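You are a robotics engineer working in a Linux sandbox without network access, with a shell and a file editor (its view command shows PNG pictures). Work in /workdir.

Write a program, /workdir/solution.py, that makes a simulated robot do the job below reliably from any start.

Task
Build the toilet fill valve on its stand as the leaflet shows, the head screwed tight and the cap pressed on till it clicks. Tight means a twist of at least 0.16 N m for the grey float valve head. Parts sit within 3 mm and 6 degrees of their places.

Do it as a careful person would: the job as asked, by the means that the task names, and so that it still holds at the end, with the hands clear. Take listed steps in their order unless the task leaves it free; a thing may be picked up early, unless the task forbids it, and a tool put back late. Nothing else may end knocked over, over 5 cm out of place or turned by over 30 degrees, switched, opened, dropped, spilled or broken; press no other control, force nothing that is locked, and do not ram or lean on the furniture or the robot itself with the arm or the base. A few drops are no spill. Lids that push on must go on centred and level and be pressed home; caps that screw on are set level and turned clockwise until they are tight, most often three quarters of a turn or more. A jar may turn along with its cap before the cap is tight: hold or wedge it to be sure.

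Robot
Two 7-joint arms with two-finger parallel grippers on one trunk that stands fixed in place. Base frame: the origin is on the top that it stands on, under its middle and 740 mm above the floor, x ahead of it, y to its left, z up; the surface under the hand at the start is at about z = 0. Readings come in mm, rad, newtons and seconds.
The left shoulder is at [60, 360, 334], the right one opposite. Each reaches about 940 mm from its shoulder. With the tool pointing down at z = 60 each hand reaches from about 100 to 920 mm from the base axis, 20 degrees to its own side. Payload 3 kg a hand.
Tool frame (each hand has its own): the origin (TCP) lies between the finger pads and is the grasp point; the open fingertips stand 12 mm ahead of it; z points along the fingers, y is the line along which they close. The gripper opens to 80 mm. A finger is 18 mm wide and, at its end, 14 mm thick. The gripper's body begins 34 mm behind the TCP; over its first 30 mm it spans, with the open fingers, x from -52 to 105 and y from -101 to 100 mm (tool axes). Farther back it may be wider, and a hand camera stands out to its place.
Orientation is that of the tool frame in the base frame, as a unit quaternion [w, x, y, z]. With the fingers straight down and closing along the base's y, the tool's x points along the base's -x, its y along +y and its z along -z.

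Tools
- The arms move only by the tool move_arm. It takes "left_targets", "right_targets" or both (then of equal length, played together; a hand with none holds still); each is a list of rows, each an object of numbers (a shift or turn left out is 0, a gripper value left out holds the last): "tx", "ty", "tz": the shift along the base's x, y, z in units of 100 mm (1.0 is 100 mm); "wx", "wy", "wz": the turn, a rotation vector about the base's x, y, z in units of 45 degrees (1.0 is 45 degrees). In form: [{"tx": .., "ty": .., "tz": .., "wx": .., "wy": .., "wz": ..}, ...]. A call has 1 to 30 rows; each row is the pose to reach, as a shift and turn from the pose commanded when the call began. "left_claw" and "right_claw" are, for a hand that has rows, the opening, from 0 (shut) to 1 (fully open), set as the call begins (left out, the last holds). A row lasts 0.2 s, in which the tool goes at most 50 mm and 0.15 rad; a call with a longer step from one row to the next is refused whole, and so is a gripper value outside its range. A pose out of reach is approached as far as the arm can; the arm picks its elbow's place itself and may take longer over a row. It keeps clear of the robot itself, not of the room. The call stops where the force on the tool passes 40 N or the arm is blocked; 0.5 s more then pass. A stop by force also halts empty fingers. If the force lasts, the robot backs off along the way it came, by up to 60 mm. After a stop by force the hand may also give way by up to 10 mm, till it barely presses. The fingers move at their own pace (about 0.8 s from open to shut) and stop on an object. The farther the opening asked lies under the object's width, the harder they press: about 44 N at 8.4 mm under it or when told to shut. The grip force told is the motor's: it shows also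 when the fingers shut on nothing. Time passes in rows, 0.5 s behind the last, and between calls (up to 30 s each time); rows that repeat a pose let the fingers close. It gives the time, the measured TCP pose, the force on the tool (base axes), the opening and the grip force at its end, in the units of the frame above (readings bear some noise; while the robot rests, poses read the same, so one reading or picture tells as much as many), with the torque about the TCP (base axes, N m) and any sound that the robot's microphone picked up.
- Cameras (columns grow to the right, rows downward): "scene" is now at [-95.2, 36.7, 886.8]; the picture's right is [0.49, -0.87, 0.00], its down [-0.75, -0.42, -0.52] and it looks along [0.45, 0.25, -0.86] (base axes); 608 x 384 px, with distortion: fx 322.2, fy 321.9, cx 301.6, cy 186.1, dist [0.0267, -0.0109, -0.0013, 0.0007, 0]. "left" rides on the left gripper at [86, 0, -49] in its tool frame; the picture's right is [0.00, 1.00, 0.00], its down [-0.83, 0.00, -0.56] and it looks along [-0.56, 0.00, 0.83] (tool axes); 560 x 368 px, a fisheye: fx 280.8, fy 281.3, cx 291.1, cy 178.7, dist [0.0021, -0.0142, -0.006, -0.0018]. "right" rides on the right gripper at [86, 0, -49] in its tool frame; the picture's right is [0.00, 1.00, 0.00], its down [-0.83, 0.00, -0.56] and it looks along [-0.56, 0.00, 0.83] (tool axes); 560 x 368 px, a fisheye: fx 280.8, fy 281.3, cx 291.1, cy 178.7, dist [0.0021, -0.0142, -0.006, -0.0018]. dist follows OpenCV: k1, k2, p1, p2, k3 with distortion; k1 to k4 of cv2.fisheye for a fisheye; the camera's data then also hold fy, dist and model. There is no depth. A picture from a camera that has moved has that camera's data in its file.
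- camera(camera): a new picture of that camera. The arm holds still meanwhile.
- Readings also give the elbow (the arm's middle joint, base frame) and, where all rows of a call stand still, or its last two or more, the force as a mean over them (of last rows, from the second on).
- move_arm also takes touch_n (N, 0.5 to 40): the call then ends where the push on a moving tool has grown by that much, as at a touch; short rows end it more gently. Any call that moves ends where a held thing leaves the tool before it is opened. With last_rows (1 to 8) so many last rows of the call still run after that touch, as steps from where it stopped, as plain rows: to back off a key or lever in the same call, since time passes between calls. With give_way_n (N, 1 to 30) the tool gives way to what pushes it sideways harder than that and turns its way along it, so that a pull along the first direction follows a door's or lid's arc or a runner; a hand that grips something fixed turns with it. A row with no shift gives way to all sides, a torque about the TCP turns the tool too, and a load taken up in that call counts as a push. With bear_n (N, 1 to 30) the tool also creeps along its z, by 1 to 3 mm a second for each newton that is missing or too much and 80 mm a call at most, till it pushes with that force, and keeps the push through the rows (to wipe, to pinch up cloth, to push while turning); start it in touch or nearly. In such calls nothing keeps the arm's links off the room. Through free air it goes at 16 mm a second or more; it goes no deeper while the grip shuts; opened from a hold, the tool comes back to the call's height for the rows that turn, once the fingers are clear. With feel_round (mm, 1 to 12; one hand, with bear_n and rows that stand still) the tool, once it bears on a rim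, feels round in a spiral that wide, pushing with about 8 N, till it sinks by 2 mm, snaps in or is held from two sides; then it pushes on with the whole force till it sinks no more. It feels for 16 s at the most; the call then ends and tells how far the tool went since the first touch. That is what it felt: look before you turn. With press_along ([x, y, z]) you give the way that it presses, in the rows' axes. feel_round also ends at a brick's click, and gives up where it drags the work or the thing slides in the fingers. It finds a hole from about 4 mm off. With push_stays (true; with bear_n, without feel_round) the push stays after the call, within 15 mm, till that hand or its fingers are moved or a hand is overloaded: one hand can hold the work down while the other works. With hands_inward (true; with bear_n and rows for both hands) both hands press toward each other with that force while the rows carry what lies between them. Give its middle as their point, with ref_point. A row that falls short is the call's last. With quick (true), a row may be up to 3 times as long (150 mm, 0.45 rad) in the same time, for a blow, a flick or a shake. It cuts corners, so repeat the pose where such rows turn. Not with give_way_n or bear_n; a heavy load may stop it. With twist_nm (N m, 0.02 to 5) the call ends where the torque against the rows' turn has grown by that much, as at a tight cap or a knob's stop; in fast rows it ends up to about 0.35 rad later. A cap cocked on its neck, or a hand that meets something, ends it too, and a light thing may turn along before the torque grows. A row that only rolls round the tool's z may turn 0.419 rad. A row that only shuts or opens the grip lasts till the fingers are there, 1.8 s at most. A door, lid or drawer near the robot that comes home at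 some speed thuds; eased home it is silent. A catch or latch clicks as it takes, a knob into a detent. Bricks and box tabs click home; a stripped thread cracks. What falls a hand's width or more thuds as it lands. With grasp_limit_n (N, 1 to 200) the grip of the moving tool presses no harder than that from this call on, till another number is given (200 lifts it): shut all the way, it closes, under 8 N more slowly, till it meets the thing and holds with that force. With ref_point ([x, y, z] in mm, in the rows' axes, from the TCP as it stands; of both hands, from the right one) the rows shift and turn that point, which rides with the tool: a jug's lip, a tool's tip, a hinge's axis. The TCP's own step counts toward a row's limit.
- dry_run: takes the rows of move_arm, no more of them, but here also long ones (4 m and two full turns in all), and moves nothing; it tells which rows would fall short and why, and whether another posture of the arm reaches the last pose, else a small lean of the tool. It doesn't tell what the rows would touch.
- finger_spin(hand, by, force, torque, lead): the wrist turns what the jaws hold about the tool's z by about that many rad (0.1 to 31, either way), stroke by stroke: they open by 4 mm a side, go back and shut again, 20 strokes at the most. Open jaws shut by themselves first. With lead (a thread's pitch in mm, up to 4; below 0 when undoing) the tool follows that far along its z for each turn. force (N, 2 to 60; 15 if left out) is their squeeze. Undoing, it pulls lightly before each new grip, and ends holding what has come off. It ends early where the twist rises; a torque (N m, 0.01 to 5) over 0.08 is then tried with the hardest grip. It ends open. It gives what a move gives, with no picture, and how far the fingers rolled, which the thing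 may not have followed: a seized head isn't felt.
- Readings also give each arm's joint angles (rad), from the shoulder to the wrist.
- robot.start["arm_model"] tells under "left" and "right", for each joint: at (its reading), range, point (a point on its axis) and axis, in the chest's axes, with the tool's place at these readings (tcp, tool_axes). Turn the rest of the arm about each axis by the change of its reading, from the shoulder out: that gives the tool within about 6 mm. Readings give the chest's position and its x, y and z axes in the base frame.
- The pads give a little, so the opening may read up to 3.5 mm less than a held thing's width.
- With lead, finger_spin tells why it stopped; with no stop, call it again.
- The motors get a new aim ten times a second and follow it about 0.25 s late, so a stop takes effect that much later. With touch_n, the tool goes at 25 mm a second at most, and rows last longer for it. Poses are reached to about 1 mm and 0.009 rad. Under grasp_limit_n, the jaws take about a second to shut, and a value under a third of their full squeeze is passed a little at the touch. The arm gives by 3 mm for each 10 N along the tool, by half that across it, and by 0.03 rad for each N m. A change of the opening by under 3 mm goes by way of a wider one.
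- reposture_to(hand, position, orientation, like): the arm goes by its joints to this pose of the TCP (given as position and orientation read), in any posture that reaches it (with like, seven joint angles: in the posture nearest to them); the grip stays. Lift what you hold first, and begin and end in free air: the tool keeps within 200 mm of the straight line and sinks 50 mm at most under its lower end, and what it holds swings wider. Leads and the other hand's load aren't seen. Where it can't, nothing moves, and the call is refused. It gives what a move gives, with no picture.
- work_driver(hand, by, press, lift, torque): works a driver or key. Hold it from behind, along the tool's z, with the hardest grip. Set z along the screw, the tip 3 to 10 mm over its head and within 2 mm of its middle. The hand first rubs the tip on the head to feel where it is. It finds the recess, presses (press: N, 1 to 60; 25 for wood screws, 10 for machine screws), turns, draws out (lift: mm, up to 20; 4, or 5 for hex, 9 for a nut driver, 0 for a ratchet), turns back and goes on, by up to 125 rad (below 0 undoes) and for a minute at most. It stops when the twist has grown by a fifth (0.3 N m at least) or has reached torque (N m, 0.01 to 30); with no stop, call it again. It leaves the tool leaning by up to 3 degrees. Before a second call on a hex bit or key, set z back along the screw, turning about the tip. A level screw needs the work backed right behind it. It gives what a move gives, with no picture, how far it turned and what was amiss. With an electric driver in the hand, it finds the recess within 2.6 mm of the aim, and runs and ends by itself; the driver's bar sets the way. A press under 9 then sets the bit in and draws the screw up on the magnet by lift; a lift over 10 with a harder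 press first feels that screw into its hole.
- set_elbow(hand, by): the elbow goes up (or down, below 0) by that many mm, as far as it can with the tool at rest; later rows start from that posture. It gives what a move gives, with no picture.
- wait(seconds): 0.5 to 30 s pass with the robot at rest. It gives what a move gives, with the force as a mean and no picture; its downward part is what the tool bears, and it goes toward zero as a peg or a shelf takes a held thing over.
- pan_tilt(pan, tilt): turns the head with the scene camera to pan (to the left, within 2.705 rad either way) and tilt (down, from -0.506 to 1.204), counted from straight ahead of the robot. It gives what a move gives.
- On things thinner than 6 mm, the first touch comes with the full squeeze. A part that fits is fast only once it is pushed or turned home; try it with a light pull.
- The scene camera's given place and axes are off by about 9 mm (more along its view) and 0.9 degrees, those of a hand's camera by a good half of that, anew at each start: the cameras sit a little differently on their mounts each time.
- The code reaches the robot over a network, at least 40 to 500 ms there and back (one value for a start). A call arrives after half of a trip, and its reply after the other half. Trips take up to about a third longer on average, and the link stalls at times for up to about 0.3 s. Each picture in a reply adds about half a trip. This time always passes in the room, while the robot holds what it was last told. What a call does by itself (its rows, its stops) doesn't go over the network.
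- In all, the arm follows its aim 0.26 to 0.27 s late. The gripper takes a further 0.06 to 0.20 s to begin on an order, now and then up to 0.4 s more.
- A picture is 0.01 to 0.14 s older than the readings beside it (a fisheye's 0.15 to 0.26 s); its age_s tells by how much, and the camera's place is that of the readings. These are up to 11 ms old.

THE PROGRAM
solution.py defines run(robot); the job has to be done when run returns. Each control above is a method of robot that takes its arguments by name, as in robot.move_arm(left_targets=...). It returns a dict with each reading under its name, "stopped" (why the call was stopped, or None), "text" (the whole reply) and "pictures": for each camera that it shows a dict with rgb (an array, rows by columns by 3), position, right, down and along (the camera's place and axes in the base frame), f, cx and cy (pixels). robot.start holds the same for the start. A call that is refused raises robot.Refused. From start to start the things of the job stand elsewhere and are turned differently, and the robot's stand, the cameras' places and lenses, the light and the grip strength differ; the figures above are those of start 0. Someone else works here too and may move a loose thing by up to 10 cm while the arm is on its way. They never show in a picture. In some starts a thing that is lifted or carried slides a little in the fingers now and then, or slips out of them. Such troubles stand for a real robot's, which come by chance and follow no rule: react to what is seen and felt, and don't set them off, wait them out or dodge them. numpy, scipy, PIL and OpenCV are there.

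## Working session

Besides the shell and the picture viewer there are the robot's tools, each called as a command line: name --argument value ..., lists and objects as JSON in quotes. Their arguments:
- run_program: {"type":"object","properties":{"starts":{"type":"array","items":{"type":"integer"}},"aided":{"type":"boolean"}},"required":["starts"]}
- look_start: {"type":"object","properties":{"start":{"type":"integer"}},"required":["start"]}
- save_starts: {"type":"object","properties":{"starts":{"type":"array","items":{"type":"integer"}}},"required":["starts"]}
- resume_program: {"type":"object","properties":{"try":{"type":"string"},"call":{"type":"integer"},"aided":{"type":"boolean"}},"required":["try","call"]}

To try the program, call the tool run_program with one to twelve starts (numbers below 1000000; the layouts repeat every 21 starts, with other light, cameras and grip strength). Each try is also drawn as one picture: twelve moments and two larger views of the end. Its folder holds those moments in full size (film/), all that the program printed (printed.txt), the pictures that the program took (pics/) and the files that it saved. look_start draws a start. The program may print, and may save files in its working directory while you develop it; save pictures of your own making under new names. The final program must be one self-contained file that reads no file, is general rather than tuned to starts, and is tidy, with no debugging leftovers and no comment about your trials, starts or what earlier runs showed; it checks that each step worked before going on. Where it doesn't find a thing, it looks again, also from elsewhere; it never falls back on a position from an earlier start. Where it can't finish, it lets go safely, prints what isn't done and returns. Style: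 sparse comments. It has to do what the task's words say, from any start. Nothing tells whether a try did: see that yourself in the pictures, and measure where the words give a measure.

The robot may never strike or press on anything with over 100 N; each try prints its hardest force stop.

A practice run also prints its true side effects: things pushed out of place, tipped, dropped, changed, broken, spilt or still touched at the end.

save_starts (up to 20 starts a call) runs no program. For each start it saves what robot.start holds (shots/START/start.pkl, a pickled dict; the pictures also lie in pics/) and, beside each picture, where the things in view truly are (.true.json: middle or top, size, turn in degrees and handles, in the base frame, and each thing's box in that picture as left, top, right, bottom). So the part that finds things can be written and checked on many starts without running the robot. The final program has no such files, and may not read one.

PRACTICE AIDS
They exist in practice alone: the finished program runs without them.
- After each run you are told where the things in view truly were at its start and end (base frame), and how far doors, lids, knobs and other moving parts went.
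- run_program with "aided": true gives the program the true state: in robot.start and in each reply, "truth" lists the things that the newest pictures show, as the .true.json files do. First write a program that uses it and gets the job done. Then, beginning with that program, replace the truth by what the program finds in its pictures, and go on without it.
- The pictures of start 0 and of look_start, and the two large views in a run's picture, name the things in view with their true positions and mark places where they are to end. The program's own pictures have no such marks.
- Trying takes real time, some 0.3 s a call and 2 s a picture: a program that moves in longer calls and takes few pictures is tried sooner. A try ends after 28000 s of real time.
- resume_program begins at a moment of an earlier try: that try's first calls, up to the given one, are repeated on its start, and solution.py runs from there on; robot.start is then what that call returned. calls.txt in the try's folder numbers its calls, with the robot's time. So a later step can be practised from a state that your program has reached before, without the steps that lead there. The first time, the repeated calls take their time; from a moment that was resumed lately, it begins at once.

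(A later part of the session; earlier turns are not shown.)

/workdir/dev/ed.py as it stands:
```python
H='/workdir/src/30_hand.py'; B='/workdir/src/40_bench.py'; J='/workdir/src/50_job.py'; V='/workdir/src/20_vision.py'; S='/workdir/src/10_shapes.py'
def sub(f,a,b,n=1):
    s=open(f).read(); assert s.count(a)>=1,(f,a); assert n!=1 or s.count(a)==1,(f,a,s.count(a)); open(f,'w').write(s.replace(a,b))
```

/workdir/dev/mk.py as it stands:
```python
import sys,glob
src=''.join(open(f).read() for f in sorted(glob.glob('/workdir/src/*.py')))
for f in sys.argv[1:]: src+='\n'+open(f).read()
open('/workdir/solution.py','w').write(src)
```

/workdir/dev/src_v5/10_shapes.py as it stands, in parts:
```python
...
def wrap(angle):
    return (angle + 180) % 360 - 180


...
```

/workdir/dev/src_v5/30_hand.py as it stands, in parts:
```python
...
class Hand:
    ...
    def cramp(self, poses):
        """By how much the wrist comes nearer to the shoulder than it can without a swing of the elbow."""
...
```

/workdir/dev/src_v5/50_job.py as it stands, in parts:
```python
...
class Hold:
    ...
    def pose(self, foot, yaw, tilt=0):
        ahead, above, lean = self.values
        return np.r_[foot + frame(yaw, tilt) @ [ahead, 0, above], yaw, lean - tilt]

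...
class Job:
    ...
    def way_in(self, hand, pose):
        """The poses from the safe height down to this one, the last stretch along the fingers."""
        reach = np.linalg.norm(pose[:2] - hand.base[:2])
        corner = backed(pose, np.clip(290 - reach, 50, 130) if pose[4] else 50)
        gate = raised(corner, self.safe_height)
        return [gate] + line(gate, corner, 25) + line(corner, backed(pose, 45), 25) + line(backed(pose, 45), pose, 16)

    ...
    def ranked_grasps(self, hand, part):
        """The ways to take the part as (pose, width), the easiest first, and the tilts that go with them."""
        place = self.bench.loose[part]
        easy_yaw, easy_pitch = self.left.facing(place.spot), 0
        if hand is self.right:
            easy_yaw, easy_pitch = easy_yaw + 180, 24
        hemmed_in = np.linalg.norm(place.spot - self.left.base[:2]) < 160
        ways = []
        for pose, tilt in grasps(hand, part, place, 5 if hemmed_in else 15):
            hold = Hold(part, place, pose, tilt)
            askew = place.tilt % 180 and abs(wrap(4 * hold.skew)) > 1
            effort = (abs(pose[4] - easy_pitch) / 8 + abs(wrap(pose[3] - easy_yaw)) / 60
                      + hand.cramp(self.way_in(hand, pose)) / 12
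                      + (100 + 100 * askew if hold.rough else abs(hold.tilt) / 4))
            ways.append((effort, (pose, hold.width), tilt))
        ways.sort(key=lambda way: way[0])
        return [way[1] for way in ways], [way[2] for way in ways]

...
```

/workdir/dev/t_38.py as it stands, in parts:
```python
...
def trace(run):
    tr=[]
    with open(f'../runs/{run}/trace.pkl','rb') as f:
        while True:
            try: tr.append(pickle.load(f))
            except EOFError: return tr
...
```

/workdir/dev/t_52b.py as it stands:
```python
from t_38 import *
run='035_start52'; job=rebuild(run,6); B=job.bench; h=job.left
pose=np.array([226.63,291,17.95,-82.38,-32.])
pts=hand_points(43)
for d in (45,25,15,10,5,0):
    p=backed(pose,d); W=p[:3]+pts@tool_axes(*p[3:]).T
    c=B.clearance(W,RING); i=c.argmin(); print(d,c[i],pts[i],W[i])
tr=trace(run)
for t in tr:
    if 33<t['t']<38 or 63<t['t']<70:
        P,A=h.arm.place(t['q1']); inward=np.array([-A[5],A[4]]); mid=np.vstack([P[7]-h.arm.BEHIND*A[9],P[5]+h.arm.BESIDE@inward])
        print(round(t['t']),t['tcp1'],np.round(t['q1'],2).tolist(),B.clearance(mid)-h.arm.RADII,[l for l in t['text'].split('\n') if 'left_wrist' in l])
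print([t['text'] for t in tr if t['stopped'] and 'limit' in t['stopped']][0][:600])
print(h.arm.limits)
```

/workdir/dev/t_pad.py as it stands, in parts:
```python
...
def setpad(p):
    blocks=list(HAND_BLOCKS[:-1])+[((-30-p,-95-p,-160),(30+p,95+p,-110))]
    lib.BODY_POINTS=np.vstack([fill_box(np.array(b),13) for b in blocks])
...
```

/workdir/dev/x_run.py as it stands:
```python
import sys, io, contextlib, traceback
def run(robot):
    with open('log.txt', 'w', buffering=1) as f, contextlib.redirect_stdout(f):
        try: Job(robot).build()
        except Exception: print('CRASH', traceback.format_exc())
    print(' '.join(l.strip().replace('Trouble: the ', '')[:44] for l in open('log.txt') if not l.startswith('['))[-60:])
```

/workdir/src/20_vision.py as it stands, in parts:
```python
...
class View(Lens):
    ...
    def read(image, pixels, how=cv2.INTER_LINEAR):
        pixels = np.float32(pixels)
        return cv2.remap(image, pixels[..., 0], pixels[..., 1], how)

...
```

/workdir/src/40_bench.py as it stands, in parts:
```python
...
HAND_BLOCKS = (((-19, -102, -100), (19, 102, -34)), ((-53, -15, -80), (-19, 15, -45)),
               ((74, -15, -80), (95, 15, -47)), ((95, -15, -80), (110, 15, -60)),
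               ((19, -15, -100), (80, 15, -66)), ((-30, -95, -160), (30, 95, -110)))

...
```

resume_program --try "035_start52" --call 24

```text
start 52: the program ran to its end; ended at 199 s after 80 calls; force stops 2, the hardest at 40 N; side effects: none; picture: runs/037_start52/film.png
truly, at the start (base frame, mm): yellow lock ring middle [226.0, 291.0, 7.0], turned -117.0 degrees; black float middle [389.0, 243.0, 22.0], turned -57.0 degrees; red diaphragm middle [227.0, 366.0, 10.0], turned -58.0 degrees; grey float valve head middle [398.0, 362.0, 19.0], turned -57.0 degrees; teal top cap middle [299.0, 450.0, 14.0], turned -82.0 degrees; mixer leaflet middle [547.0, -240.0, 133.0], turned -90.0 degrees; fill valve leaflet middle [558.0, 350.0, 133.0], turned -91.0 degrees; mixer lever middle [249.0, -137.0, 128.0], turned -35.0 degrees; chrome dome middle [268.0, -110.0, 100.0], turned -35.0 degrees; new cartridge middle [357.0, -246.0, 33.0], turned -35.0 degrees
truly, at the end (base frame, mm): yellow lock ring middle [226.0, 291.0, 7.0], turned -117.0 degrees; black float middle [391.0, 232.0, 22.0], turned -58.0 degrees; red diaphragm middle [227.0, 366.0, 10.0], turned -58.0 degrees; grey float valve head middle [402.0, 363.0, 19.0], turned -55.0 degrees; teal top cap middle [299.0, 450.0, 14.0], turned -82.0 degrees; fill valve leaflet middle [558.0, 350.0, 133.0], turned -91.0 degrees; mixer lever middle [249.0, -137.0, 128.0], turned -35.0 degrees; chrome dome middle [268.0, -110.0, 100.0], turned -35.0 degrees; mixer leaflet middle [547.0, -240.0, 133.0], turned -90.0 degrees; new cartridge middle [357.0, -246.0, 33.0], turned -35.0 degrees; scrap tray middle [318.0, -365.0, 13.0], turned -90.0 degrees
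75 6 [ -39.6   50.4 -125.2] s blocked (arm near the robot's bod
60 6 [ -34.6   51.1 -121.9] on the tool changed by as much as w
30 -12 [ -34.8   46.7 -119.2] on the tool changed by as much as w
30 6 [ -36.6   38.9 -117.9]  on the tool changed by as much as 
15 6 [ -42.3   14.1 -131.5] on the tool changed by as much as w
0 -25 [-40.4  -0.5 -99.7] on the tool changed by as much as w
0 -12 [ -43.9   -0.  -113.3]  on the tool changed by as much as 
0 6 [ -44.1   -0.5 -131.6]  on the tool passed its limit at 40
-20 6 [ -39.3  -20.5 -129.3] on the tool changed by as much as w
-20 22 [ -39.5  -21.2 -144.1] on the tool changed by as much as w
-46 -12 [-20.1 -46.9 -97.5]  on the tool changed by as much as 
-46 6 [ -22.2  -46.6 -116.7]  on the tool changed by as much as 
-46 22 [ -26.8  -47.  -136.8]  on the tool changed by as much as 
-65 6 [ -16.9  -65.  -114.1] on the tool changed by as much as w
-80 6 [ -12.5  -80.7 -111.3] on the tool changed by as much as w
```

```bash
cd /workdir/dev && python3 - <<'E'
from ed import *
sub(B,'''               ((19, -15, -100), (80, 15, -66)), ((-30, -95, -160), (30, 95, -110)))''',
'''               ((19, -15, -100), (80, 15, -66)), ((-44, -18, -160), (44, 18, -100)),
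               ((-37, -55, -160), (37, 55, -115)), ((-30, -95, -160), (30, 95, -110)))''')
s=open('t_pad.py').read()
s=s.replace("blocks=list(HAND_BLOCKS[:-1])+[((-30-p,-95-p,-160),(30+p,95+p,-110))]","blocks=HAND_BLOCKS if p else HAND_BLOCKS[:5]+HAND_BLOCKS[-1:]").replace('Pool(4)','Pool(2)')
open('t_pad.py','w').write(s)
E
OMP_NUM_THREADS=1 timeout 550 python3 t_pad.py; python3 t_52b.py | head -6; grep -h "diaphragm\|plan\|calibr" ../runs/033_start4[34]/log.txt ../runs/033_start30/log.txt | cut -c1-150 | head -60
```

```text
[0, 1, 2, 3, 4, 5, 6, 7, 8, 9, 10, 11, 12, 13, 14, 15, 16, 17, 18, 19] 2
033_start44 diaphragm [171.0, 263.0] [None, None]
033_start46 lock ring [201.0, 281.0] [([-29.0, -32.0], 16), ([16.0, -32.0], 16)]
033_start43 diaphragm [205.0, 274.0] [None, None]
033_start45 diaphragm [159.0, 272.0] [([-237.0, 33.0], 16), ([-197.0, 33.0], 10)]
031_start26 lock ring [201.0, 287.0] [([-27.0, -32.0], 16), ([13.0, -32.0], 16)]
033_start30 diaphragm [186.0, 254.0] [([-10.0, -24.0], 10), None]
033_start39 lock ring [194.0, 240.0] [([-57.0, -24.0], 16), ([-57.0, -24.0], 10)]
45 8.564365073225229 [ -30.    44.3 -110. ] [284.8 190.2 133.5]
25 1.6102617670308632 [ -37.    42.8 -126.2] [283.8 186.1 126.6]
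15 2.6703218872264074 [ -37.    42.8 -137.5] [283.9 185.5 127.7]
10 -0.4159732729233099 [ -37.    42.8 -137.5] [283.6 188.1 123.4]
5 2.0859203026600657 [ -37.    42.8 -137.5] [283.2 190.7 119.2]
0 -0.5098584733601967 [ -37.    42.8 -148.8] [283.6 187.4 124.5]
[26s p5] calibrate left [ 3.74  1.56  7.23  0.51  0.03 -0.51] [287.8  180.14   0.09] 0.74
[36s p6] plan left [277.9  322.27  17.02  -9.79 -16.  ] 49
[91s p12] plan left [407.15 277.13  34.   -13.4    0.  ] 69
[142s p18] plan left [382.72 366.8   26.     1.22   0.  ] 59
[361s p30] calibrate right [ -3.17   1.75 -10.32  -0.22   0.17   0.16] [287.66 180.08   0.22] 0.72
[367s p30] plan right [204.81 273.8   21.11 167.12  12.  ] 27
[388s p31] plan right [362.73 333.22  21.2    6.34  12.5 ] 27
[415s p32] plan left [362.97 333.25  19.5   -5.02   0.  ] 27
[452s p37] inspect diaphragm [-0.14  0.07 -0.73  0.84 -0.06] 0.53 0.7 [([288.0, 180.0, 153.0], 0)]
[462s p38] plan left [295.84 496.57  20.14  30.07  -8.  ] 59
[24s p5] calibrate left [ 4.03 -4.24  4.86 -0.82 -0.46  0.46] [288.63 179.63  -0.47] 0.65
[34s p6] plan left [198.48 171.39  17.62 -98.68 -24.  ] 49
[84s p12] plan left [389.83 331.39  34.    -4.94   0.  ] 69
[134s p18] plan left [400.29 425.35  26.    10.88   0.  ] 59
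[344s p30] calibrate right [ 3.6  -1.38  6.06  0.23 -0.36  1.04] [288.12 179.99  -1.09] 0.57
[351s p30] plan right [171.06 263.15  22.12 119.89  24.  ] 27
[369s p31] plan right [328.84 336.38  22.2  158.88  23.99] 27
[393s p32] plan left [328.96 336.08  20.64  -5.06  -8.  ] 27
[428s p37] inspect diaphragm [-0.55 -0.14 -0.57 -2.93  0.29] 0.54 0.58 [([288.0, 180.0, 153.0], 0)]
[437s p38] plan left [337.61 461.69  19.    20.13   0.  ] 59
[26s p5] calibrate left [-3.81  1.61 -1.25  0.    0.05 -0.54] [288.14 180.08   0.35] 0.77
[35s p6] plan left [404.01 206.12  15.   -24.11   0.  ] 49
[89s p12] plan left [371.7  282.42  34.   -13.98   0.  ] 69
[142s p18] plan left [407.38 392.1   26.     5.28   0.  ] 59
[354s p26] plan left [ 185.57  254.28   22.12 -190.12   24.  ] 21
[394s p31] inspect diaphragm [-0.19  0.21 -0.25  0.62 -0.26] 0.59 0.73 [([288.0, 180.0, 153.0], 0)]
[403s p32] plan left [396.86 504.07  19.    23.16   0.  ] 59
```

```bash
cd /workdir && python3 dev/mk.py dev/dbg.py dev/x_run.py
```

```text
(no output)
```

run_program --starts '[72,67,66,60,68,73,77,70,69,59,64,65]' --aided true

```text
start 72: the program ran to its end; ended at 505 s after 318 calls; force stops 0; side effects: none; picture: runs/038_start72/film.png
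truly, at the start (base frame, mm): yellow lock ring middle [403.0, 206.0, 7.0], turned -71.0 degrees; black float middle [371.0, 283.0, 22.0], turned -69.0 degrees; red diaphragm middle [184.0, 255.0, 10.0], turned -123.0 degrees; grey float valve head middle [406.0, 392.0, 19.0], turned -85.0 degrees; teal top cap middle [398.0, 504.0, 14.0], turned -75.0 degrees; fill valve leaflet middle [561.0, 285.0, 133.0], turned -86.0 degrees; mixer leaflet middle [547.0, -240.0, 133.0], turned -90.0 degrees; mixer lever middle [249.0, -137.0, 128.0], turned -35.0 degrees
truly, at the end (base frame, mm): yellow lock ring middle [288.0, 180.0, 47.0], turned -76.0 degrees; black float middle [288.0, 179.0, 76.0], turned -79.0 degrees; grey float valve head middle [288.0, 180.0, 130.0], turned -114.0 degrees; teal top cap middle [288.0, 180.0, 155.0], turned -121.0 degrees; mixer lever middle [249.0, -137.0, 128.0], turned -35.0 degrees; chrome dome middle [268.0, -110.0, 100.0], turned -35.0 degrees; mixer leaflet middle [547.0, -240.0, 133.0], turned -90.0 degrees; new cartridge middle [357.0, -246.0, 33.0], turned -35.0 degrees; scrap tray middle [318.0, -365.0, 13.0], turned -90.0 degrees
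The fill valve is built.

start 67: the program ran to its end; ended at 444 s after 302 calls; force stops 0; side effects: none; picture: runs/038_start67/film.png
truly, at the start (base frame, mm): yellow lock ring middle [200.0, 282.0, 7.0], turned -81.0 degrees; black float middle [371.0, 252.0, 22.0], turned -82.0 degrees; red diaphragm middle [403.0, 354.0, 10.0], turned -52.0 degrees; grey float valve head middle [396.0, 441.0, 19.0], turned -105.0 degrees; teal top cap middle [276.0, 512.0, 14.0], turned -118.0 degrees; fill valve leaflet middle [559.0, 334.0, 133.0], turned -85.0 degrees; mixer leaflet middle [547.0, -240.0, 133.0], turned -90.0 degrees; mixer lever middle [249.0, -137.0, 128.0], turned -35.0 degrees; chrome dome middle [268.0, -110.0, 100.0], turned -35.0 degrees
truly, at the end (base frame, mm): yellow lock ring middle [288.0, 180.0, 47.0], turned -124.0 degrees; black float middle [289.0, 180.0, 76.0], turned -86.0 degrees; grey float valve head middle [288.0, 180.0, 130.0], turned -144.0 degrees; teal top cap middle [288.0, 180.0, 155.0], turned -178.0 degrees; mixer lever middle [249.0, -137.0, 128.0], turned -35.0 degrees; chrome dome middle [268.0, -110.0, 100.0], turned -35.0 degrees; mixer leaflet middle [547.0, -240.0, 133.0], turned -90.0 degrees; new cartridge middle [357.0, -246.0, 33.0], turned -35.0 degrees; scrap tray middle [318.0, -365.0, 13.0], turned -90.0 degrees
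The fill valve is built.

start 66: the program ran to its end; ended at 460 s after 288 calls; force stops 0; side effects: none; picture: runs/038_start66/film.png
truly, at the start (base frame, mm): yellow lock ring middle [219.0, 321.0, 7.0], turned -74.0 degrees; black float middle [383.0, 217.0, 22.0], turned -101.0 degrees; red diaphragm middle [158.0, 271.0, 10.0], turned -90.0 degrees; grey float valve head middle [401.0, 330.0, 19.0], turned -106.0 degrees; teal top cap middle [360.0, 433.0, 14.0], turned -111.0 degrees; fill valve leaflet middle [568.0, 282.0, 133.0], turned -87.0 degrees; mixer leaflet middle [547.0, -240.0, 133.0], turned -90.0 degrees; mixer lever middle [249.0, -137.0, 128.0], turned -35.0 degrees; chrome dome middle [268.0, -110.0, 100.0], turned -35.0 degrees
truly, at the end (base frame, mm): yellow lock ring middle [288.0, 180.0, 47.0], turned -80.0 degrees; black float middle [288.0, 180.0, 76.0], turned -101.0 degrees; grey float valve head middle [288.0, 180.0, 130.0], turned -124.0 degrees; teal top cap middle [288.0, 180.0, 155.0], turned -149.0 degrees; mixer lever middle [249.0, -137.0, 128.0], turned -35.0 degrees; chrome dome middle [268.0, -110.0, 100.0], turned -35.0 degrees; mixer leaflet middle [547.0, -240.0, 133.0], turned -90.0 degrees; new cartridge middle [357.0, -246.0, 33.0], turned -35.0 degrees; scrap tray middle [318.0, -365.0, 13.0], turned -90.0 degrees
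The fill valve is built.

start 60: the program ran to its end; ended at 493 s after 330 calls; force stops 0; side effects: none; picture: runs/038_start60/film.png
truly, at the start (base frame, mm): yellow lock ring middle [195.0, 240.0, 7.0], turned -62.0 degrees; black float middle [370.0, 286.0, 22.0], turned -99.0 degrees; red diaphragm middle [269.0, 416.0, 10.0], turned -73.0 degrees; grey float valve head middle [371.0, 384.0, 19.0], turned -96.0 degrees; teal top cap middle [218.0, 516.0, 14.0], turned -81.0 degrees; fill valve leaflet middle [539.0, 378.0, 133.0], turned -88.0 degrees; mixer leaflet middle [547.0, -240.0, 133.0], turned -90.0 degrees; mixer lever middle [249.0, -137.0, 128.0], turned -35.0 degrees; chrome dome middle [268.0, -110.0, 100.0], turned -35.0 degrees
truly, at the end (base frame, mm): yellow lock ring middle [288.0, 180.0, 47.0], turned -27.0 degrees; black float middle [288.0, 179.0, 76.0], turned -108.0 degrees; grey float valve head middle [288.0, 180.0, 130.0], turned -124.0 degrees; teal top cap middle [288.0, 180.0, 155.0], turned -158.0 degrees; mixer lever middle [249.0, -137.0, 128.0], turned -35.0 degrees; chrome dome middle [268.0, -110.0, 100.0], turned -35.0 degrees; mixer leaflet middle [547.0, -240.0, 133.0], turned -90.0 degrees; new cartridge middle [357.0, -246.0, 33.0], turned -35.0 degrees; scrap tray middle [318.0, -365.0, 13.0], turned -90.0 degrees; fill valve leaflet middle [539.0, 378.0, 133.0], turned -88.0 degrees
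top cap slipped out of the fingers. The fill valve is built.

start 68: the program ran to its end; ended at 451 s after 282 calls; force stops 0; side effects: none; picture: runs/038_start68/film.png
truly, at the start (base frame, mm): yellow lock ring middle [201.0, 288.0, 7.0], turned -118.0 degrees; black float middle [390.0, 279.0, 22.0], turned -107.0 degrees; red diaphragm middle [368.0, 356.0, 10.0], turned -63.0 degrees; grey float valve head middle [389.0, 418.0, 19.0], turned -91.0 degrees; teal top cap middle [338.0, 491.0, 14.0], turned -113.0 degrees; mixer leaflet middle [547.0, -240.0, 133.0], turned -90.0 degrees; fill valve leaflet middle [551.0, 315.0, 133.0], turned -94.0 degrees; mixer lever middle [249.0, -137.0, 128.0], turned -35.0 degrees; chrome dome middle [268.0, -110.0, 100.0], turned -35.0 degrees
truly, at the end (base frame, mm): yellow lock ring middle [288.0, 180.0, 47.0], turned -73.0 degrees; black float middle [288.0, 180.0, 76.0], turned -116.0 degrees; grey float valve head middle [288.0, 180.0, 130.0], turned -125.0 degrees; teal top cap middle [288.0, 180.0, 155.0], turned -161.0 degrees; mixer lever middle [249.0, -137.0, 128.0], turned -35.0 degrees; chrome dome middle [268.0, -110.0, 100.0], turned -35.0 degrees; mixer leaflet middle [547.0, -240.0, 133.0], turned -90.0 degrees; new cartridge middle [357.0, -246.0, 33.0], turned -35.0 degrees; scrap tray middle [318.0, -365.0, 13.0], turned -90.0 degrees
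The fill valve is built.

start 73: the program ran to its end; ended at 508 s after 327 calls; force stops 0; side effects: none; picture: runs/038_start73/film.png
truly, at the start (base frame, mm): yellow lock ring middle [226.0, 291.0, 7.0], turned -117.0 degrees; black float middle [389.0, 243.0, 22.0], turned -57.0 degrees; red diaphragm middle [227.0, 366.0, 10.0], turned -58.0 degrees; grey float valve head middle [398.0, 362.0, 19.0], turned -57.0 degrees; teal top cap middle [299.0, 450.0, 14.0], turned -82.0 degrees; mixer lever middle [249.0, -137.0, 128.0], turned -35.0 degrees; chrome dome middle [268.0, -110.0, 100.0], turned -35.0 degrees; fill valve leaflet middle [558.0, 350.0, 133.0], turned -91.0 degrees; mixer leaflet middle [547.0, -240.0, 133.0], turned -90.0 degrees
truly, at the end (base frame, mm): yellow lock ring middle [288.0, 180.0, 47.0], turned -124.0 degrees; black float middle [288.0, 179.0, 76.0], turned -62.0 degrees; grey float valve head middle [288.0, 180.0, 130.0], turned -108.0 degrees; teal top cap middle [288.0, 180.0, 155.0], turned -126.0 degrees; mixer lever middle [249.0, -137.0, 128.0], turned -35.0 degrees; chrome dome middle [268.0, -110.0, 100.0], turned -35.0 degrees; mixer leaflet middle [547.0, -240.0, 133.0], turned -90.0 degrees; new cartridge middle [357.0, -246.0, 33.0], turned -35.0 degrees; scrap tray middle [318.0, -365.0, 13.0], turned -90.0 degrees
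 stopped on its way (out of reach). The fill valve is built.

start 77: the program ran to its end; ended at 499 s after 287 calls; force stops 0; side effects: none; picture: runs/038_start77/film.png
truly, at the start (base frame, mm): yellow lock ring middle [175.0, 280.0, 7.0], turned -109.0 degrees; black float middle [385.0, 295.0, 22.0], turned -71.0 degrees; red diaphragm middle [394.0, 362.0, 10.0], turned -85.0 degrees; grey float valve head middle [390.0, 436.0, 19.0], turned -99.0 degrees; teal top cap middle [297.0, 492.0, 14.0], turned -101.0 degrees; mixer leaflet middle [547.0, -240.0, 133.0], turned -90.0 degrees; mixer lever middle [249.0, -137.0, 128.0], turned -35.0 degrees; chrome dome middle [268.0, -110.0, 100.0], turned -35.0 degrees; fill valve leaflet middle [547.0, 360.0, 133.0], turned -90.0 degrees; new cartridge middle [357.0, -246.0, 33.0], turned -35.0 degrees
truly, at the end (base frame, mm): yellow lock ring middle [288.0, 180.0, 47.0], turned -146.0 degrees; black float middle [287.0, 180.0, 76.0], turned -112.0 degrees; grey float valve head middle [288.0, 180.0, 130.0], turned -136.0 degrees; teal top cap middle [288.0, 180.0, 155.0], turned -155.0 degrees; mixer lever middle [249.0, -137.0, 128.0], turned -35.0 degrees; chrome dome middle [268.0, -110.0, 100.0], turned -35.0 degrees; mixer leaflet middle [547.0, -240.0, 133.0], turned -90.0 degrees; new cartridge middle [357.0, -246.0, 33.0], turned -35.0 degrees; scrap tray middle [318.0, -365.0, 13.0], turned -90.0 degrees
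The fill valve is built.

start 70: the program ran to its end; ended at 438 s after 303 calls; force stops 0; side effects: none; picture: runs/038_start70/film.png
truly, at the start (base frame, mm): yellow lock ring middle [191.0, 287.0, 7.0], turned -106.0 degrees; black float middle [400.0, 218.0, 22.0], turned -82.0 degrees; red diaphragm middle [388.0, 291.0, 10.0], turned -79.0 degrees; grey float valve head middle [403.0, 360.0, 19.0], turned -72.0 degrees; teal top cap middle [233.0, 428.0, 14.0], turned -81.0 degrees; fill valve leaflet middle [557.0, 278.0, 133.0], turned -89.0 degrees; mixer leaflet middle [547.0, -240.0, 133.0], turned -90.0 degrees; mixer lever middle [249.0, -137.0, 128.0], turned -35.0 degrees; chrome dome middle [268.0, -110.0, 100.0], turned -35.0 degrees
truly, at the end (base frame, mm): yellow lock ring middle [288.0, 180.0, 47.0], turned -141.0 degrees; black float middle [288.0, 180.0, 76.0], turned -87.0 degrees; grey float valve head middle [288.0, 180.0, 130.0], turned -101.0 degrees; teal top cap middle [288.0, 180.0, 155.0], turned -135.0 degrees; mixer lever middle [249.0, -137.0, 128.0], turned -35.0 degrees; chrome dome middle [268.0, -110.0, 100.0], turned -35.0 degrees; mixer leaflet middle [547.0, -240.0, 133.0], turned -90.0 degrees; new cartridge middle [357.0, -246.0, 33.0], turned -35.0 degrees; scrap tray middle [318.0, -365.0, 13.0], turned -90.0 degrees
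 stopped on its way (out of reach). The fill valve is built.

start 69: the program ran to its end; ended at 551 s after 334 calls; force stops 0; side effects: none; picture: runs/038_start69/film.png
truly, at the start (base frame, mm): yellow lock ring middle [302.0, 289.0, 7.0], turned -64.0 degrees; black float middle [386.0, 320.0, 22.0], turned -102.0 degrees; red diaphragm middle [192.0, 304.0, 10.0], turned -112.0 degrees; grey float valve head middle [398.0, 403.0, 19.0], turned -90.0 degrees; teal top cap middle [324.0, 483.0, 14.0], turned -110.0 degrees; mixer leaflet middle [547.0, -240.0, 133.0], turned -90.0 degrees; mixer lever middle [249.0, -137.0, 128.0], turned -35.0 degrees; chrome dome middle [268.0, -110.0, 100.0], turned -35.0 degrees; fill valve leaflet middle [547.0, 383.0, 133.0], turned -86.0 degrees; new cartridge middle [357.0, -246.0, 33.0], turned -35.0 degrees
truly, at the end (base frame, mm): yellow lock ring middle [288.0, 180.0, 47.0], turned -120.0 degrees; black float middle [288.0, 181.0, 76.0], turned -128.0 degrees; grey float valve head middle [288.0, 180.0, 130.0], turned -121.0 degrees; teal top cap middle [288.0, 180.0, 155.0], turned -158.0 degrees; mixer lever middle [249.0, -137.0, 128.0], turned -35.0 degrees; chrome dome middle [268.0, -110.0, 100.0], turned -35.0 degrees; mixer leaflet middle [547.0, -240.0, 133.0], turned -90.0 degrees; new cartridge middle [357.0, -246.0, 33.0], turned -35.0 degrees; scrap tray middle [318.0, -365.0, 13.0], turned -90.0 degrees; fill valve leaflet middle [547.0, 383.0, 133.0], turned -86.0 degrees
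oat is no longer where it was seen. The fill valve is built.

start 59: the program ran to its end; ended at 477 s after 291 calls; force stops 0; side effects: none; picture: runs/038_start59/film.png
truly, at the start (base frame, mm): yellow lock ring middle [396.0, 191.0, 7.0], turned -68.0 degrees; black float middle [406.0, 314.0, 22.0], turned -105.0 degrees; red diaphragm middle [202.0, 311.0, 10.0], turned -55.0 degrees; grey float valve head middle [398.0, 431.0, 19.0], turned -92.0 degrees; teal top cap middle [261.0, 498.0, 14.0], turned -94.0 degrees; mixer lever middle [249.0, -137.0, 128.0], turned -35.0 degrees; fill valve leaflet middle [564.0, 311.0, 133.0], turned -91.0 degrees; chrome dome middle [268.0, -110.0, 100.0], turned -35.0 degrees; mixer leaflet middle [547.0, -240.0, 133.0], turned -90.0 degrees
truly, at the end (base frame, mm): yellow lock ring middle [288.0, 180.0, 47.0], turned -56.0 degrees; black float middle [288.0, 181.0, 76.0], turned -120.0 degrees; grey float valve head middle [288.0, 180.0, 130.0], turned -127.0 degrees; teal top cap middle [288.0, 180.0, 155.0], turned -153.0 degrees; mixer lever middle [249.0, -137.0, 128.0], turned -35.0 degrees; chrome dome middle [268.0, -110.0, 100.0], turned -35.0 degrees; mixer leaflet middle [547.0, -240.0, 133.0], turned -90.0 degrees; new cartridge middle [357.0, -246.0, 33.0], turned -35.0 degrees; scrap tray middle [318.0, -365.0, 13.0], turned -90.0 degrees
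The fill valve is built.

start 64: the program ran to its end; ended at 560 s after 330 calls; force stops 0; side effects: none; picture: runs/038_start64/film.png
truly, at the start (base frame, mm): yellow lock ring middle [278.0, 323.0, 7.0], turned -95.0 degrees; black float middle [406.0, 278.0, 22.0], turned -103.0 degrees; red diaphragm middle [204.0, 274.0, 10.0], turned -65.0 degrees; grey float valve head middle [383.0, 367.0, 19.0], turned -71.0 degrees; teal top cap middle [296.0, 497.0, 14.0], turned -51.0 degrees; fill valve leaflet middle [565.0, 338.0, 133.0], turned -94.0 degrees; mixer lever middle [249.0, -137.0, 128.0], turned -35.0 degrees; chrome dome middle [268.0, -110.0, 100.0], turned -35.0 degrees
truly, at the end (base frame, mm): yellow lock ring middle [288.0, 180.0, 47.0], turned -110.0 degrees; black float middle [288.0, 180.0, 76.0], turned -113.0 degrees; grey float valve head middle [288.0, 180.0, 130.0], turned -96.0 degrees; teal top cap middle [288.0, 180.0, 155.0], turned -105.0 degrees; mixer lever middle [249.0, -137.0, 128.0], turned -35.0 degrees; chrome dome middle [268.0, -110.0, 100.0], turned -35.0 degrees; mixer leaflet middle [547.0, -240.0, 133.0], turned -90.0 degrees; new cartridge middle [357.0, -246.0, 33.0], turned -35.0 degrees; scrap tray middle [318.0, -365.0, 13.0], turned -90.0 degrees
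The fill valve is built.

start 65: the program ran to its end; ended at 570 s after 324 calls; force stops 0; side effects: none; picture: runs/038_start65/film.png
truly, at the start (base frame, mm): yellow lock ring middle [198.0, 171.0, 7.0], turned -50.0 degrees; black float middle [389.0, 333.0, 22.0], turned -84.0 degrees; red diaphragm middle [169.0, 263.0, 10.0], turned -81.0 degrees; grey float valve head middle [399.0, 427.0, 19.0], turned -95.0 degrees; teal top cap middle [336.0, 463.0, 14.0], turned -86.0 degrees; mixer lever middle [249.0, -137.0, 128.0], turned -35.0 degrees; chrome dome middle [268.0, -110.0, 100.0], turned -35.0 degrees; fill valve leaflet middle [546.0, 299.0, 133.0], turned -91.0 degrees; mixer leaflet middle [547.0, -240.0, 133.0], turned -90.0 degrees
truly, at the end (base frame, mm): yellow lock ring middle [288.0, 180.0, 47.0], turned 15.0 degrees; black float middle [288.0, 180.0, 76.0], turned -106.0 degrees; grey float valve head middle [288.0, 180.0, 130.0], turned -129.0 degrees; teal top cap middle [288.0, 180.0, 155.0], turned -130.0 degrees; mixer lever middle [249.0, -137.0, 128.0], turned -35.0 degrees; chrome dome middle [268.0, -110.0, 100.0], turned -35.0 degrees; mixer leaflet middle [547.0, -240.0, 133.0], turned -90.0 degrees; new cartridge middle [357.0, -246.0, 33.0], turned -35.0 degrees; scrap tray middle [318.0, -365.0, 13.0], turned -90.0 degrees
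The fill valve is built.
```

```bash
cd /workdir; for s in 73 70 60; do echo == $s; grep -B4 -A5 Trouble runs/038_start$s/log.txt | cut -c1-190; done; cd dev; cat > t_short.py <<'E'
from t_38 import *
for run in sys.argv[1:]:
    tr=trace(run)
    for t in tr:
        r=t['rows'][-1]; aim=t['tcp']+100*np.array([r.get(k,0) for k in('tx','ty','tz')])
        if not t['stopped'] and not t['opt'] and np.linalg.norm(aim-t['tcp1'])>4:
            print(run,round(t['t']),t['side'],len(t['rows']),t['tcp'],aim,t['tcp1'],np.round(t['q0'],2).tolist(),np.round(t['q1'],2).tolist(),[l for l in t['text'].split('\n') if not l.startswith(('left_','right_','time','chest','head'))])
E
python3 t_short.py $(cd ../runs; ls -d 038*) | cut -c1-420
```

```text
== 73
[136s p18] survey ('ragm', [227.0, 366.0], 0, 0.83) (' cap', [299.0, 450.0], 0, 0.84) ('head', [398.0, 362.0], 0, 0.36)
[140s p18] over left [394.28 362.36  26.     0.42   0.  ] 0 77.5
[140s p18] plan left [398.28 362.39  26.     0.42   0.  ] 59
[143s p19] near [403.12 363.83] 0 0 0.08 0.0 [([371.0, 448.0, 19.0], 0)]
Trouble: the valve head is no longer where it was seen.
[143s p19] recover [398.2 361.   70.2] [ 380.  -250.7  381.6]
[160s p20] survey ('ragm', [227.0, 366.0], 0, 0.85) (' cap', [299.0, 450.0], 0, 0.81) ('head', [370.0, 448.0], 0, 0.54)
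[170s p20] over left [366.43 447.22  35.   -29.1   12.  ] 14.64 68.03
[170s p20] plan left [370.27 448.31  35.   -29.1   12.  ] 80
[176s p21] over left [366.43 447.22  35.   -29.1   12.  ] 14.64 68.03
--
[428s p36] survey (' cap', [299.0, 450.0], 0, 0.81)
[431s p36] over left [295.65 448.86  20.14  20.68  -8.  ] 10.08 80.52
[431s p36] plan left [299.39 450.27  20.14  20.68  -8.  ] 59
[434s p37] near [299.16 449.51] 0 0 0.72 1.0 [([299.0, 450.0, 14.0], 0)]
Trouble: the left arm stopped on its way (out of reach).
[436s p37] recover [304.4 451.7  60.3] [ 379.8 -250.7  379.5]
[452s p38] survey (' cap', [300.0, 451.0], 0, 0.81)
[456s p38] over left [295.91 449.51  21.02  20.8  -16.  ] 0 78.05
[456s p38] plan left [299.65 450.93  21.02  20.8  -16.  ] 59
[458s p39] near [298.93 449.88] 0 0 0.74 1.0 [([299.0, 450.0, 14.0], 0)]
== 70
[366s p32] survey (' cap', [233.0, 427.0], 0, 0.85)
[369s p32] over left [229.25 425.71  21.62  21.16 -24.  ] 10.18 73.54
[369s p32] plan left [232.98 427.15  21.62  21.16 -24.  ] 59
[372s p33] near [233.19 427.69] 0 0 0.77 1.0 [([233.0, 428.0, 14.0], 0)]
Trouble: the left arm stopped on its way (out of reach).
[373s p33] recover [251.  433.6  57.8] [ 379.  -251.1  379.3]
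[388s p34] survey (' cap', [233.0, 427.0], 0, 0.87)
[391s p34] over left [229.52 425.65  21.95  21.11 -32.  ] 0 72.48
[391s p34] plan left [233.25 427.09  21.95  21.11 -32.  ] 59
[394s p35] near [232.97 427.53] 0 0 0.83 1.0 [([233.0, 428.0, 14.0], 0)]
== 60
[373s p32] plan left [218.57 515.11  21.02  44.35 -16.  ] 59
[376s p33] near [218.56 515.64] 0 0 0.72 1.0 [([218.0, 516.0, 14.0], 0)]
[387s p33] grip 42.9 [-0.2  0.5  0.1] [-1.56 -0.04 -0.62] 0
[387s p34] in hand [-0.16  0.61 -0.44] 0.63 42.9 (array([0.2, 0.6, 0.3]), 0)
Trouble: the top cap slipped out of the fingers.
[390s p34] recover [229.7 526.4  83.7] [ 380.6 -250.5  380.6]
[413s p36] inspect top cap [-1.21 -1.16  1.89 -4.75  0.44] 0.1 0.0 []
[420s p37] survey (' cap', [223.0, 519.0], 0, 0.7)
[426s p37] over left [220.26 516.7   35.   -90.66  12.  ] 29.64 93.81
[426s p37] plan left [223.12 519.5   35.   -90.66  12.  ] 80
038_start59 457 left 2 [288.5 179.8 160.6] [288.5 179.8 204.3] [288.3 181.6 196.9] [0.35, -0.32, 0.32, 2.86, 0.21, 0.87, 0.07] [0.35, -0.43, 0.3, 2.84, 0.21, 1.01, 0.06] ["left joints allow a turn about the tool's z of: [4.712, -2.618]"]
038_start60 376 left 1 [230.2 524.1  63.7] [223.5 520.5  45. ] [226.8 522.7  54.7] [-0.7, -0.05, -0.07, 3.03, -0.03, 0.43, 0.03] [-0.7, -0.0, -0.08, 3.03, 0.0, 0.4, -0.0] ['left hand out of reach, approached as far as the arm can: row 1 (row 1: joint 4 at its end (1 is at the shoulder); short by 10.0 mm and 0.0 rad)', "left joints allow a turn about the tool's z of: [3.491, -1.92]"]
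038_start60 475 left 2 [287.2 180.2 161.7] [287.2 180.2 204.3] [286.1 180.7 198.6] [2.52, 1.15, -1.76, 2.77, 1.07, 1.48, -0.61] [2.56, 1.17, -1.88, 2.75, 0.97, 1.55, -0.59] ["left joints allow a turn about the tool's z of: [3.316, -0.349]"]
038_start64 6 left 6 [366.9 349.8 320.1] [290.  182.5 320. ] [292.  185.  317.1] [-0.15, -0.46, 0.17, 2.51, 0.06, 1.51, -0.03] [0.06, -0.97, 0.53, 2.82, 0.46, 1.26, 0.62] ["left joints allow a turn about the tool's z of: [5.585, -1.92]"]
038_start64 29 left 7 [290.2 182.  183.7] [370. 350. 320.] [366.7 350.6 323.4] [0.16, -0.64, 0.65, 3.02, 0.57, 0.74, -0.24] [-0.37, -0.48, 0.36, 2.5, 0.13, 1.54, -0.11] ["left joints allow a turn about the tool's z of: [4.887, -3.142]"]
038_start64 39 left 6 [293.7 320.4 183.2] [289.6 320.4  60.3] [295.  320.6  59.9] [0.08, -0.58, 0.11, 3.01, 0.07, 0.99, -0.06] [0.04, -0.02, 0.13, 3.02, 0.01, 0.42, -0.01] ["left joints allow a turn about the tool's z of: [3.665, -2.094]"]
038_start64 55 left 5 [298.5 316.8 184.6] [288.3 179.9 186.8] [283.1 178.9 187.3] [-2.22, 0.77, 2.26, 2.95, -0.59, 1.15, 0.47] [-1.79, 0.54, 2.36, 2.85, -0.35, 1.0, 0.52] ["left joints allow a turn about the tool's z of: [4.712, -1.745]"]
038_start64 540 left 2 [287.3 180.2 160.8] [287.3 180.2 204.3] [282.  179.4 197.9] [0.09, -0.48, 0.69, 2.96, 0.5, 0.76, -0.1] [0.13, -0.62, 0.63, 2.93, 0.48, 0.94, -0.09] ["left joints allow a turn about the tool's z of: [4.712, -2.618]"]
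038_start65 549 left 2 [288.3 179.8 160.5] [288.3 179.8 204.3] [287.9 180.  197.5] [1.21, -0.56, -0.74, 3.03, -0.64, 0.64, 0.69] [1.18, -0.71, -0.66, 3.01, -0.59, 0.81, 0.68] ["left joints allow a turn about the tool's z of: [4.712, -2.618]"]
038_start67 131 left 5 [372.8 351.9 320. ] [397.3 439.9 185. ] [396.1 436.3 186.8] [-0.3, -0.44, 0.29, 2.49, 0.1, 1.52, -0.08] [-0.4, -0.36, 0.2, 2.88, 0.13, 0.63, -0.09] ["left joints allow a turn about the tool's z of: [4.363, -2.793]"]
038_start67 338 left 4 [368.7 347.6 321.3] [404.5 353.  208.5] [404.  355.7 204.4] [-0.49, -0.5, 0.48, 2.5, 0.17, 1.54, -0.16] [-0.42, -0.45, 0.49, 2.86, 0.32, 0.71, -0.24] ["left joints allow a turn about the tool's z of: [4.363, -2.793]"]
038_start67 426 left 2 [287.7 180.2 161. ] [287.7 180.2 204.3] [290.1 180.3 199.5] [0.08, -0.48, 0.69, 2.95, 0.5, 0.77, -0.12] [0.1, -0.61, 0.63, 2.92, 0.48, 0.93, -0.12] ["left joints allow a turn about the tool's z of: [4.712, -2.618]"]
038_start68 433 left 2 [287.  180.5 160.3] [287.  180.5 204.3] [286.2 180.1 197.6] [0.16, -0.54, 0.67, 3.03, 0.59, 0.64, -0.14] [0.18, -0.69, 0.63, 3.0, 0.54, 0.82, -0.11] ["left joints allow a turn about the tool's z of: [4.712, -2.618]"]
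038_start69 6 left 7 [372.3 351.2 319. ] [282.5 170.  320. ] [279.2 171.1 322.1] [-0.18, -0.44, 0.19, 2.5, 0.06, 1.51, -0.05] [0.08, -1.0, 0.56, 2.8, 0.49, 1.3, 0.6] ["left joints allow a turn about the tool's z of: [5.585, -1.92]"]
038_start69 531 left 2 [288.8 179.8 159.9] [288.8 179.8 204.3] [289.6 180.7 199.5] [-0.38, -1.22, 1.36, 2.94, 1.29, 1.26, -0.58] [-0.36, -1.27, 1.2, 2.92, 1.16, 1.35, -0.56] ["left joints allow a turn about the tool's z of: [4.712, -2.618]"]
038_start69 545 left 24 [286.9 177.8 299. ] [345. 640. 380.] [346.4 643.3 377.1] [-0.22, -1.16, 0.81, 2.81, 0.74, 1.4, -2.05] [-1.81, -0.76, 0.84, 2.4, 0.56, 1.35, -0.48] ["left joints allow a turn about the tool's z of: [3.665, -2.967]"]
038_start70 136 left 6 [403.8 361.9 185.7] [402.6 359.2  71. ] [399.6 354.7  70.5] [-0.43, -0.39, 0.48, 2.87, 0.3, 0.65, -0.22] [-0.56, 0.09, 0.5, 2.89, -0.29, 0.17, 0.22] ["left joints allow a turn about the tool's z of: [4.538, -1.92]"]
038_start70 366 left 6 [368.3 348.1 319. ] [272.6 442.5 222.5] [274.  444.5 226.9] [-0.21, -0.45, 0.22, 2.51, 0.08, 1.52, -0.06] [-0.41, -0.6, 0.04, 2.88, 0.02, 1.28, -0.03] ["left joints allow a turn about the tool's z of: [4.712, -3.142]"]
038_start70 369 left 8 [274.  444.5 226.9] [250.1 433.8  62.7] [250.8 433.5  57.7] [-0.41, -0.6, 0.04, 2.88, 0.02, 1.28, -0.03] [-0.4, -0.03, 0.04, 3.04, 0.0, 0.55, -0.0] ["left joints allow a turn about the tool's z of: [3.491, -1.92]"]
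038_start70 372 left 1 [250.8 433.5  57.7] [242.7 431.4  44.5] [251.  433.6  57.8] [-0.4, -0.03, 0.04, 3.04, 0.0, 0.55, -0.0] [-0.4, -0.03, 0.04, 3.04, 0.0, 0.55, -0.0] ['left hand out of reach, approached as far as the arm can: row 1 (row 1: joint 4 at its end (1 is at the shoulder); short by 15.0 mm and 0.0 rad)', "left joints allow a turn about the tool's z of: [3.665, -2.094]"]
038_start72 487 left 2 [287.6 180.1 160.9] [287.6 180.1 204.3] [287.1 180.2 197.9] [0.18, -0.54, 0.66, 3.03, 0.56, 0.62, -0.11] [0.2, -0.69, 0.6, 3.01, 0.53, 0.8, -0.11] ["left joints allow a turn about the tool's z of: [4.712, -2.618]"]
038_start73 434 left 1 [305.5 452.1  64.9] [302.4 450.7  44.9] [304.4 451.7  60.3] [0.84, -0.09, -1.32, 3.03, -0.36, 0.29, 0.24] [1.11, -0.07, -1.58, 3.03, -0.35, 0.26, 0.23] ['left hand out of reach, approached as far as the arm can: row 1 (row 1: joint 4 at its end (1 is at the shoulder); short by 15.0 mm and 0.0 rad)', "left joints allow a turn about the tool's z of: [0.175, -1.92]"]
038_start73 489 left 2 [288.3 179.7 161.3] [288.3 179.7 204.3] [287.2 180.8 198.6] [0.82, -0.32, -0.2, 2.88, 0.0, 0.85, 0.23] [0.8, -0.44, -0.18, 2.85, -0.01, 0.99, 0.25] ["left joints allow a turn about the tool's z of: [4.712, -2.618]"]
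038_start77 4 left 7 [415.  536.1 415. ] [370. 350. 320.] [371.8 351.8 316.8] [-0.43, -0.51, -0.03, 2.37, -0.01, 1.29, -0.45] [-0.26, -0.44, 0.26, 2.51, 0.09, 1.5, -0.07] ["left joints allow a turn about the tool's z of: [4.712, -3.142]"]
038_start77 7 left 6 [371.8 351.8 316.8] [292.5 187.5 320. ] [289.4 184.6 323.1] [-0.26, -0.44, 0.26, 2.51, 0.09, 1.5, -0.07] [-0.01, -1.02, 0.59, 2.8, 0.52, 1.31, 0.59] ["left joints allow a turn about the tool's z of: [5.585, -1.92]"]
038_start77 34 left 6 [368.5 351.9 319.9] [255.8 301.5 185. ] [256.1 297.5 185. ] [-0.33, -0.46, 0.32, 2.5, 0.11, 1.52, -0.1] [-0.26, -0.39, 0.39, 2.86, 0.35, 1.35, 0.11] ["left joints allow a turn about the tool's z of: [4.014, -2.618]"]
038_start77 136 left 2 [289.2 179.7  98.2] [289.2 179.7 155. ] [286.3 181.6 152.8] [-0.05, -0.21, 0.91, 3.03, 0.6, 0.29, -0.12] [0.07, -0.55, 0.81, 3.03, 0.71, 0.62, -0.2] ["left joints allow a turn about the tool's z of: [3.491, -2.618]"]
038_start77 454 left 10 [304.7 495.3 223. ] [288.8 179.8 228.1] [284.9 180.2 226.9] [-0.65, -0.63, 0.16, 2.94, 0.12, 0.97, -0.09] [0.11, -0.7, 0.6, 2.89, 0.46, 1.06, -0.11] ["left joints allow a turn about the tool's z of: [4.712, -2.618]"]
038_start77 478 left 2 [289.1 179.6 160.6] [289.1 179.6 204.3] [288.2 178.8 197.7] [0.09, -0.47, 0.68, 2.95, 0.48, 0.76, -0.09] [0.12, -0.6, 0.63, 2.92, 0.46, 0.92, -0.09] ["left joints allow a turn about the tool's z of: [4.712, -2.618]"]
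```

```bash
cd /workdir/dev && python3 - <<'E'
from ed import *
sub(J,'''            effort = (abs(pose[4] - easy_pitch) / 8 + abs(wrap(pose[3] - easy_yaw)) / 60
                      + hand.cramp(self.way_in(hand, pose)) / 12
''','''            cramp = hand.cramp(self.way_in(hand, pose))
            effort = (abs(pose[4] - easy_pitch) / 8 + abs(wrap(pose[3] - easy_yaw)) / 60 + cramp / 12 + (cramp > 3)
''')
E
cd .. && python3 dev/mk.py dev/dbg.py dev/x_run.py && cat dev/sumrun.py | head -30
```

```text
import sys,glob,re,numpy as np
for d in sorted(glob.glob(f'/workdir/runs/{sys.argv[1]}_start*'),key=lambda d:int(d.split('start')[1])):
    L=open(d+'/log.txt').read().split('\n')
    ev=[]
    for l in L:
        if l.startswith('Trouble'): ev.append('!'+l[13:50])
        elif 'SLID' in l: ev.append('slid'+re.sub(r'\s+',' ',l.split('SLID')[1]))
        elif 'examine' in l: ev.append('ex')
        elif 'SPOIL' in l: ev.append('#'+l.split('] ')[1][8:])
        elif ' near ' in l and ev and ev[-1]=='ex': ev[-1]='ex%s/%s'%(l.split('] ')[2].split()[1],l.split()[-1].strip(')]'))
        elif 'put down' in l: ev.append('put')
        elif 'plan right' in l: ev.append('R')
        elif 'reposture' in l: ev.append('REPOSTURE')
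        elif 'pressed' in l: ev.append('pressed')
        elif l and not l.startswith('['): ev.append(l[:60])
    n=sum('touched' in l for l in L)
    print(d.split('/')[-1],[l for l in L if l.startswith('[')][-1].split()[0][1:],f'pecks{n}',' | '.join(ev)[:1100])
```

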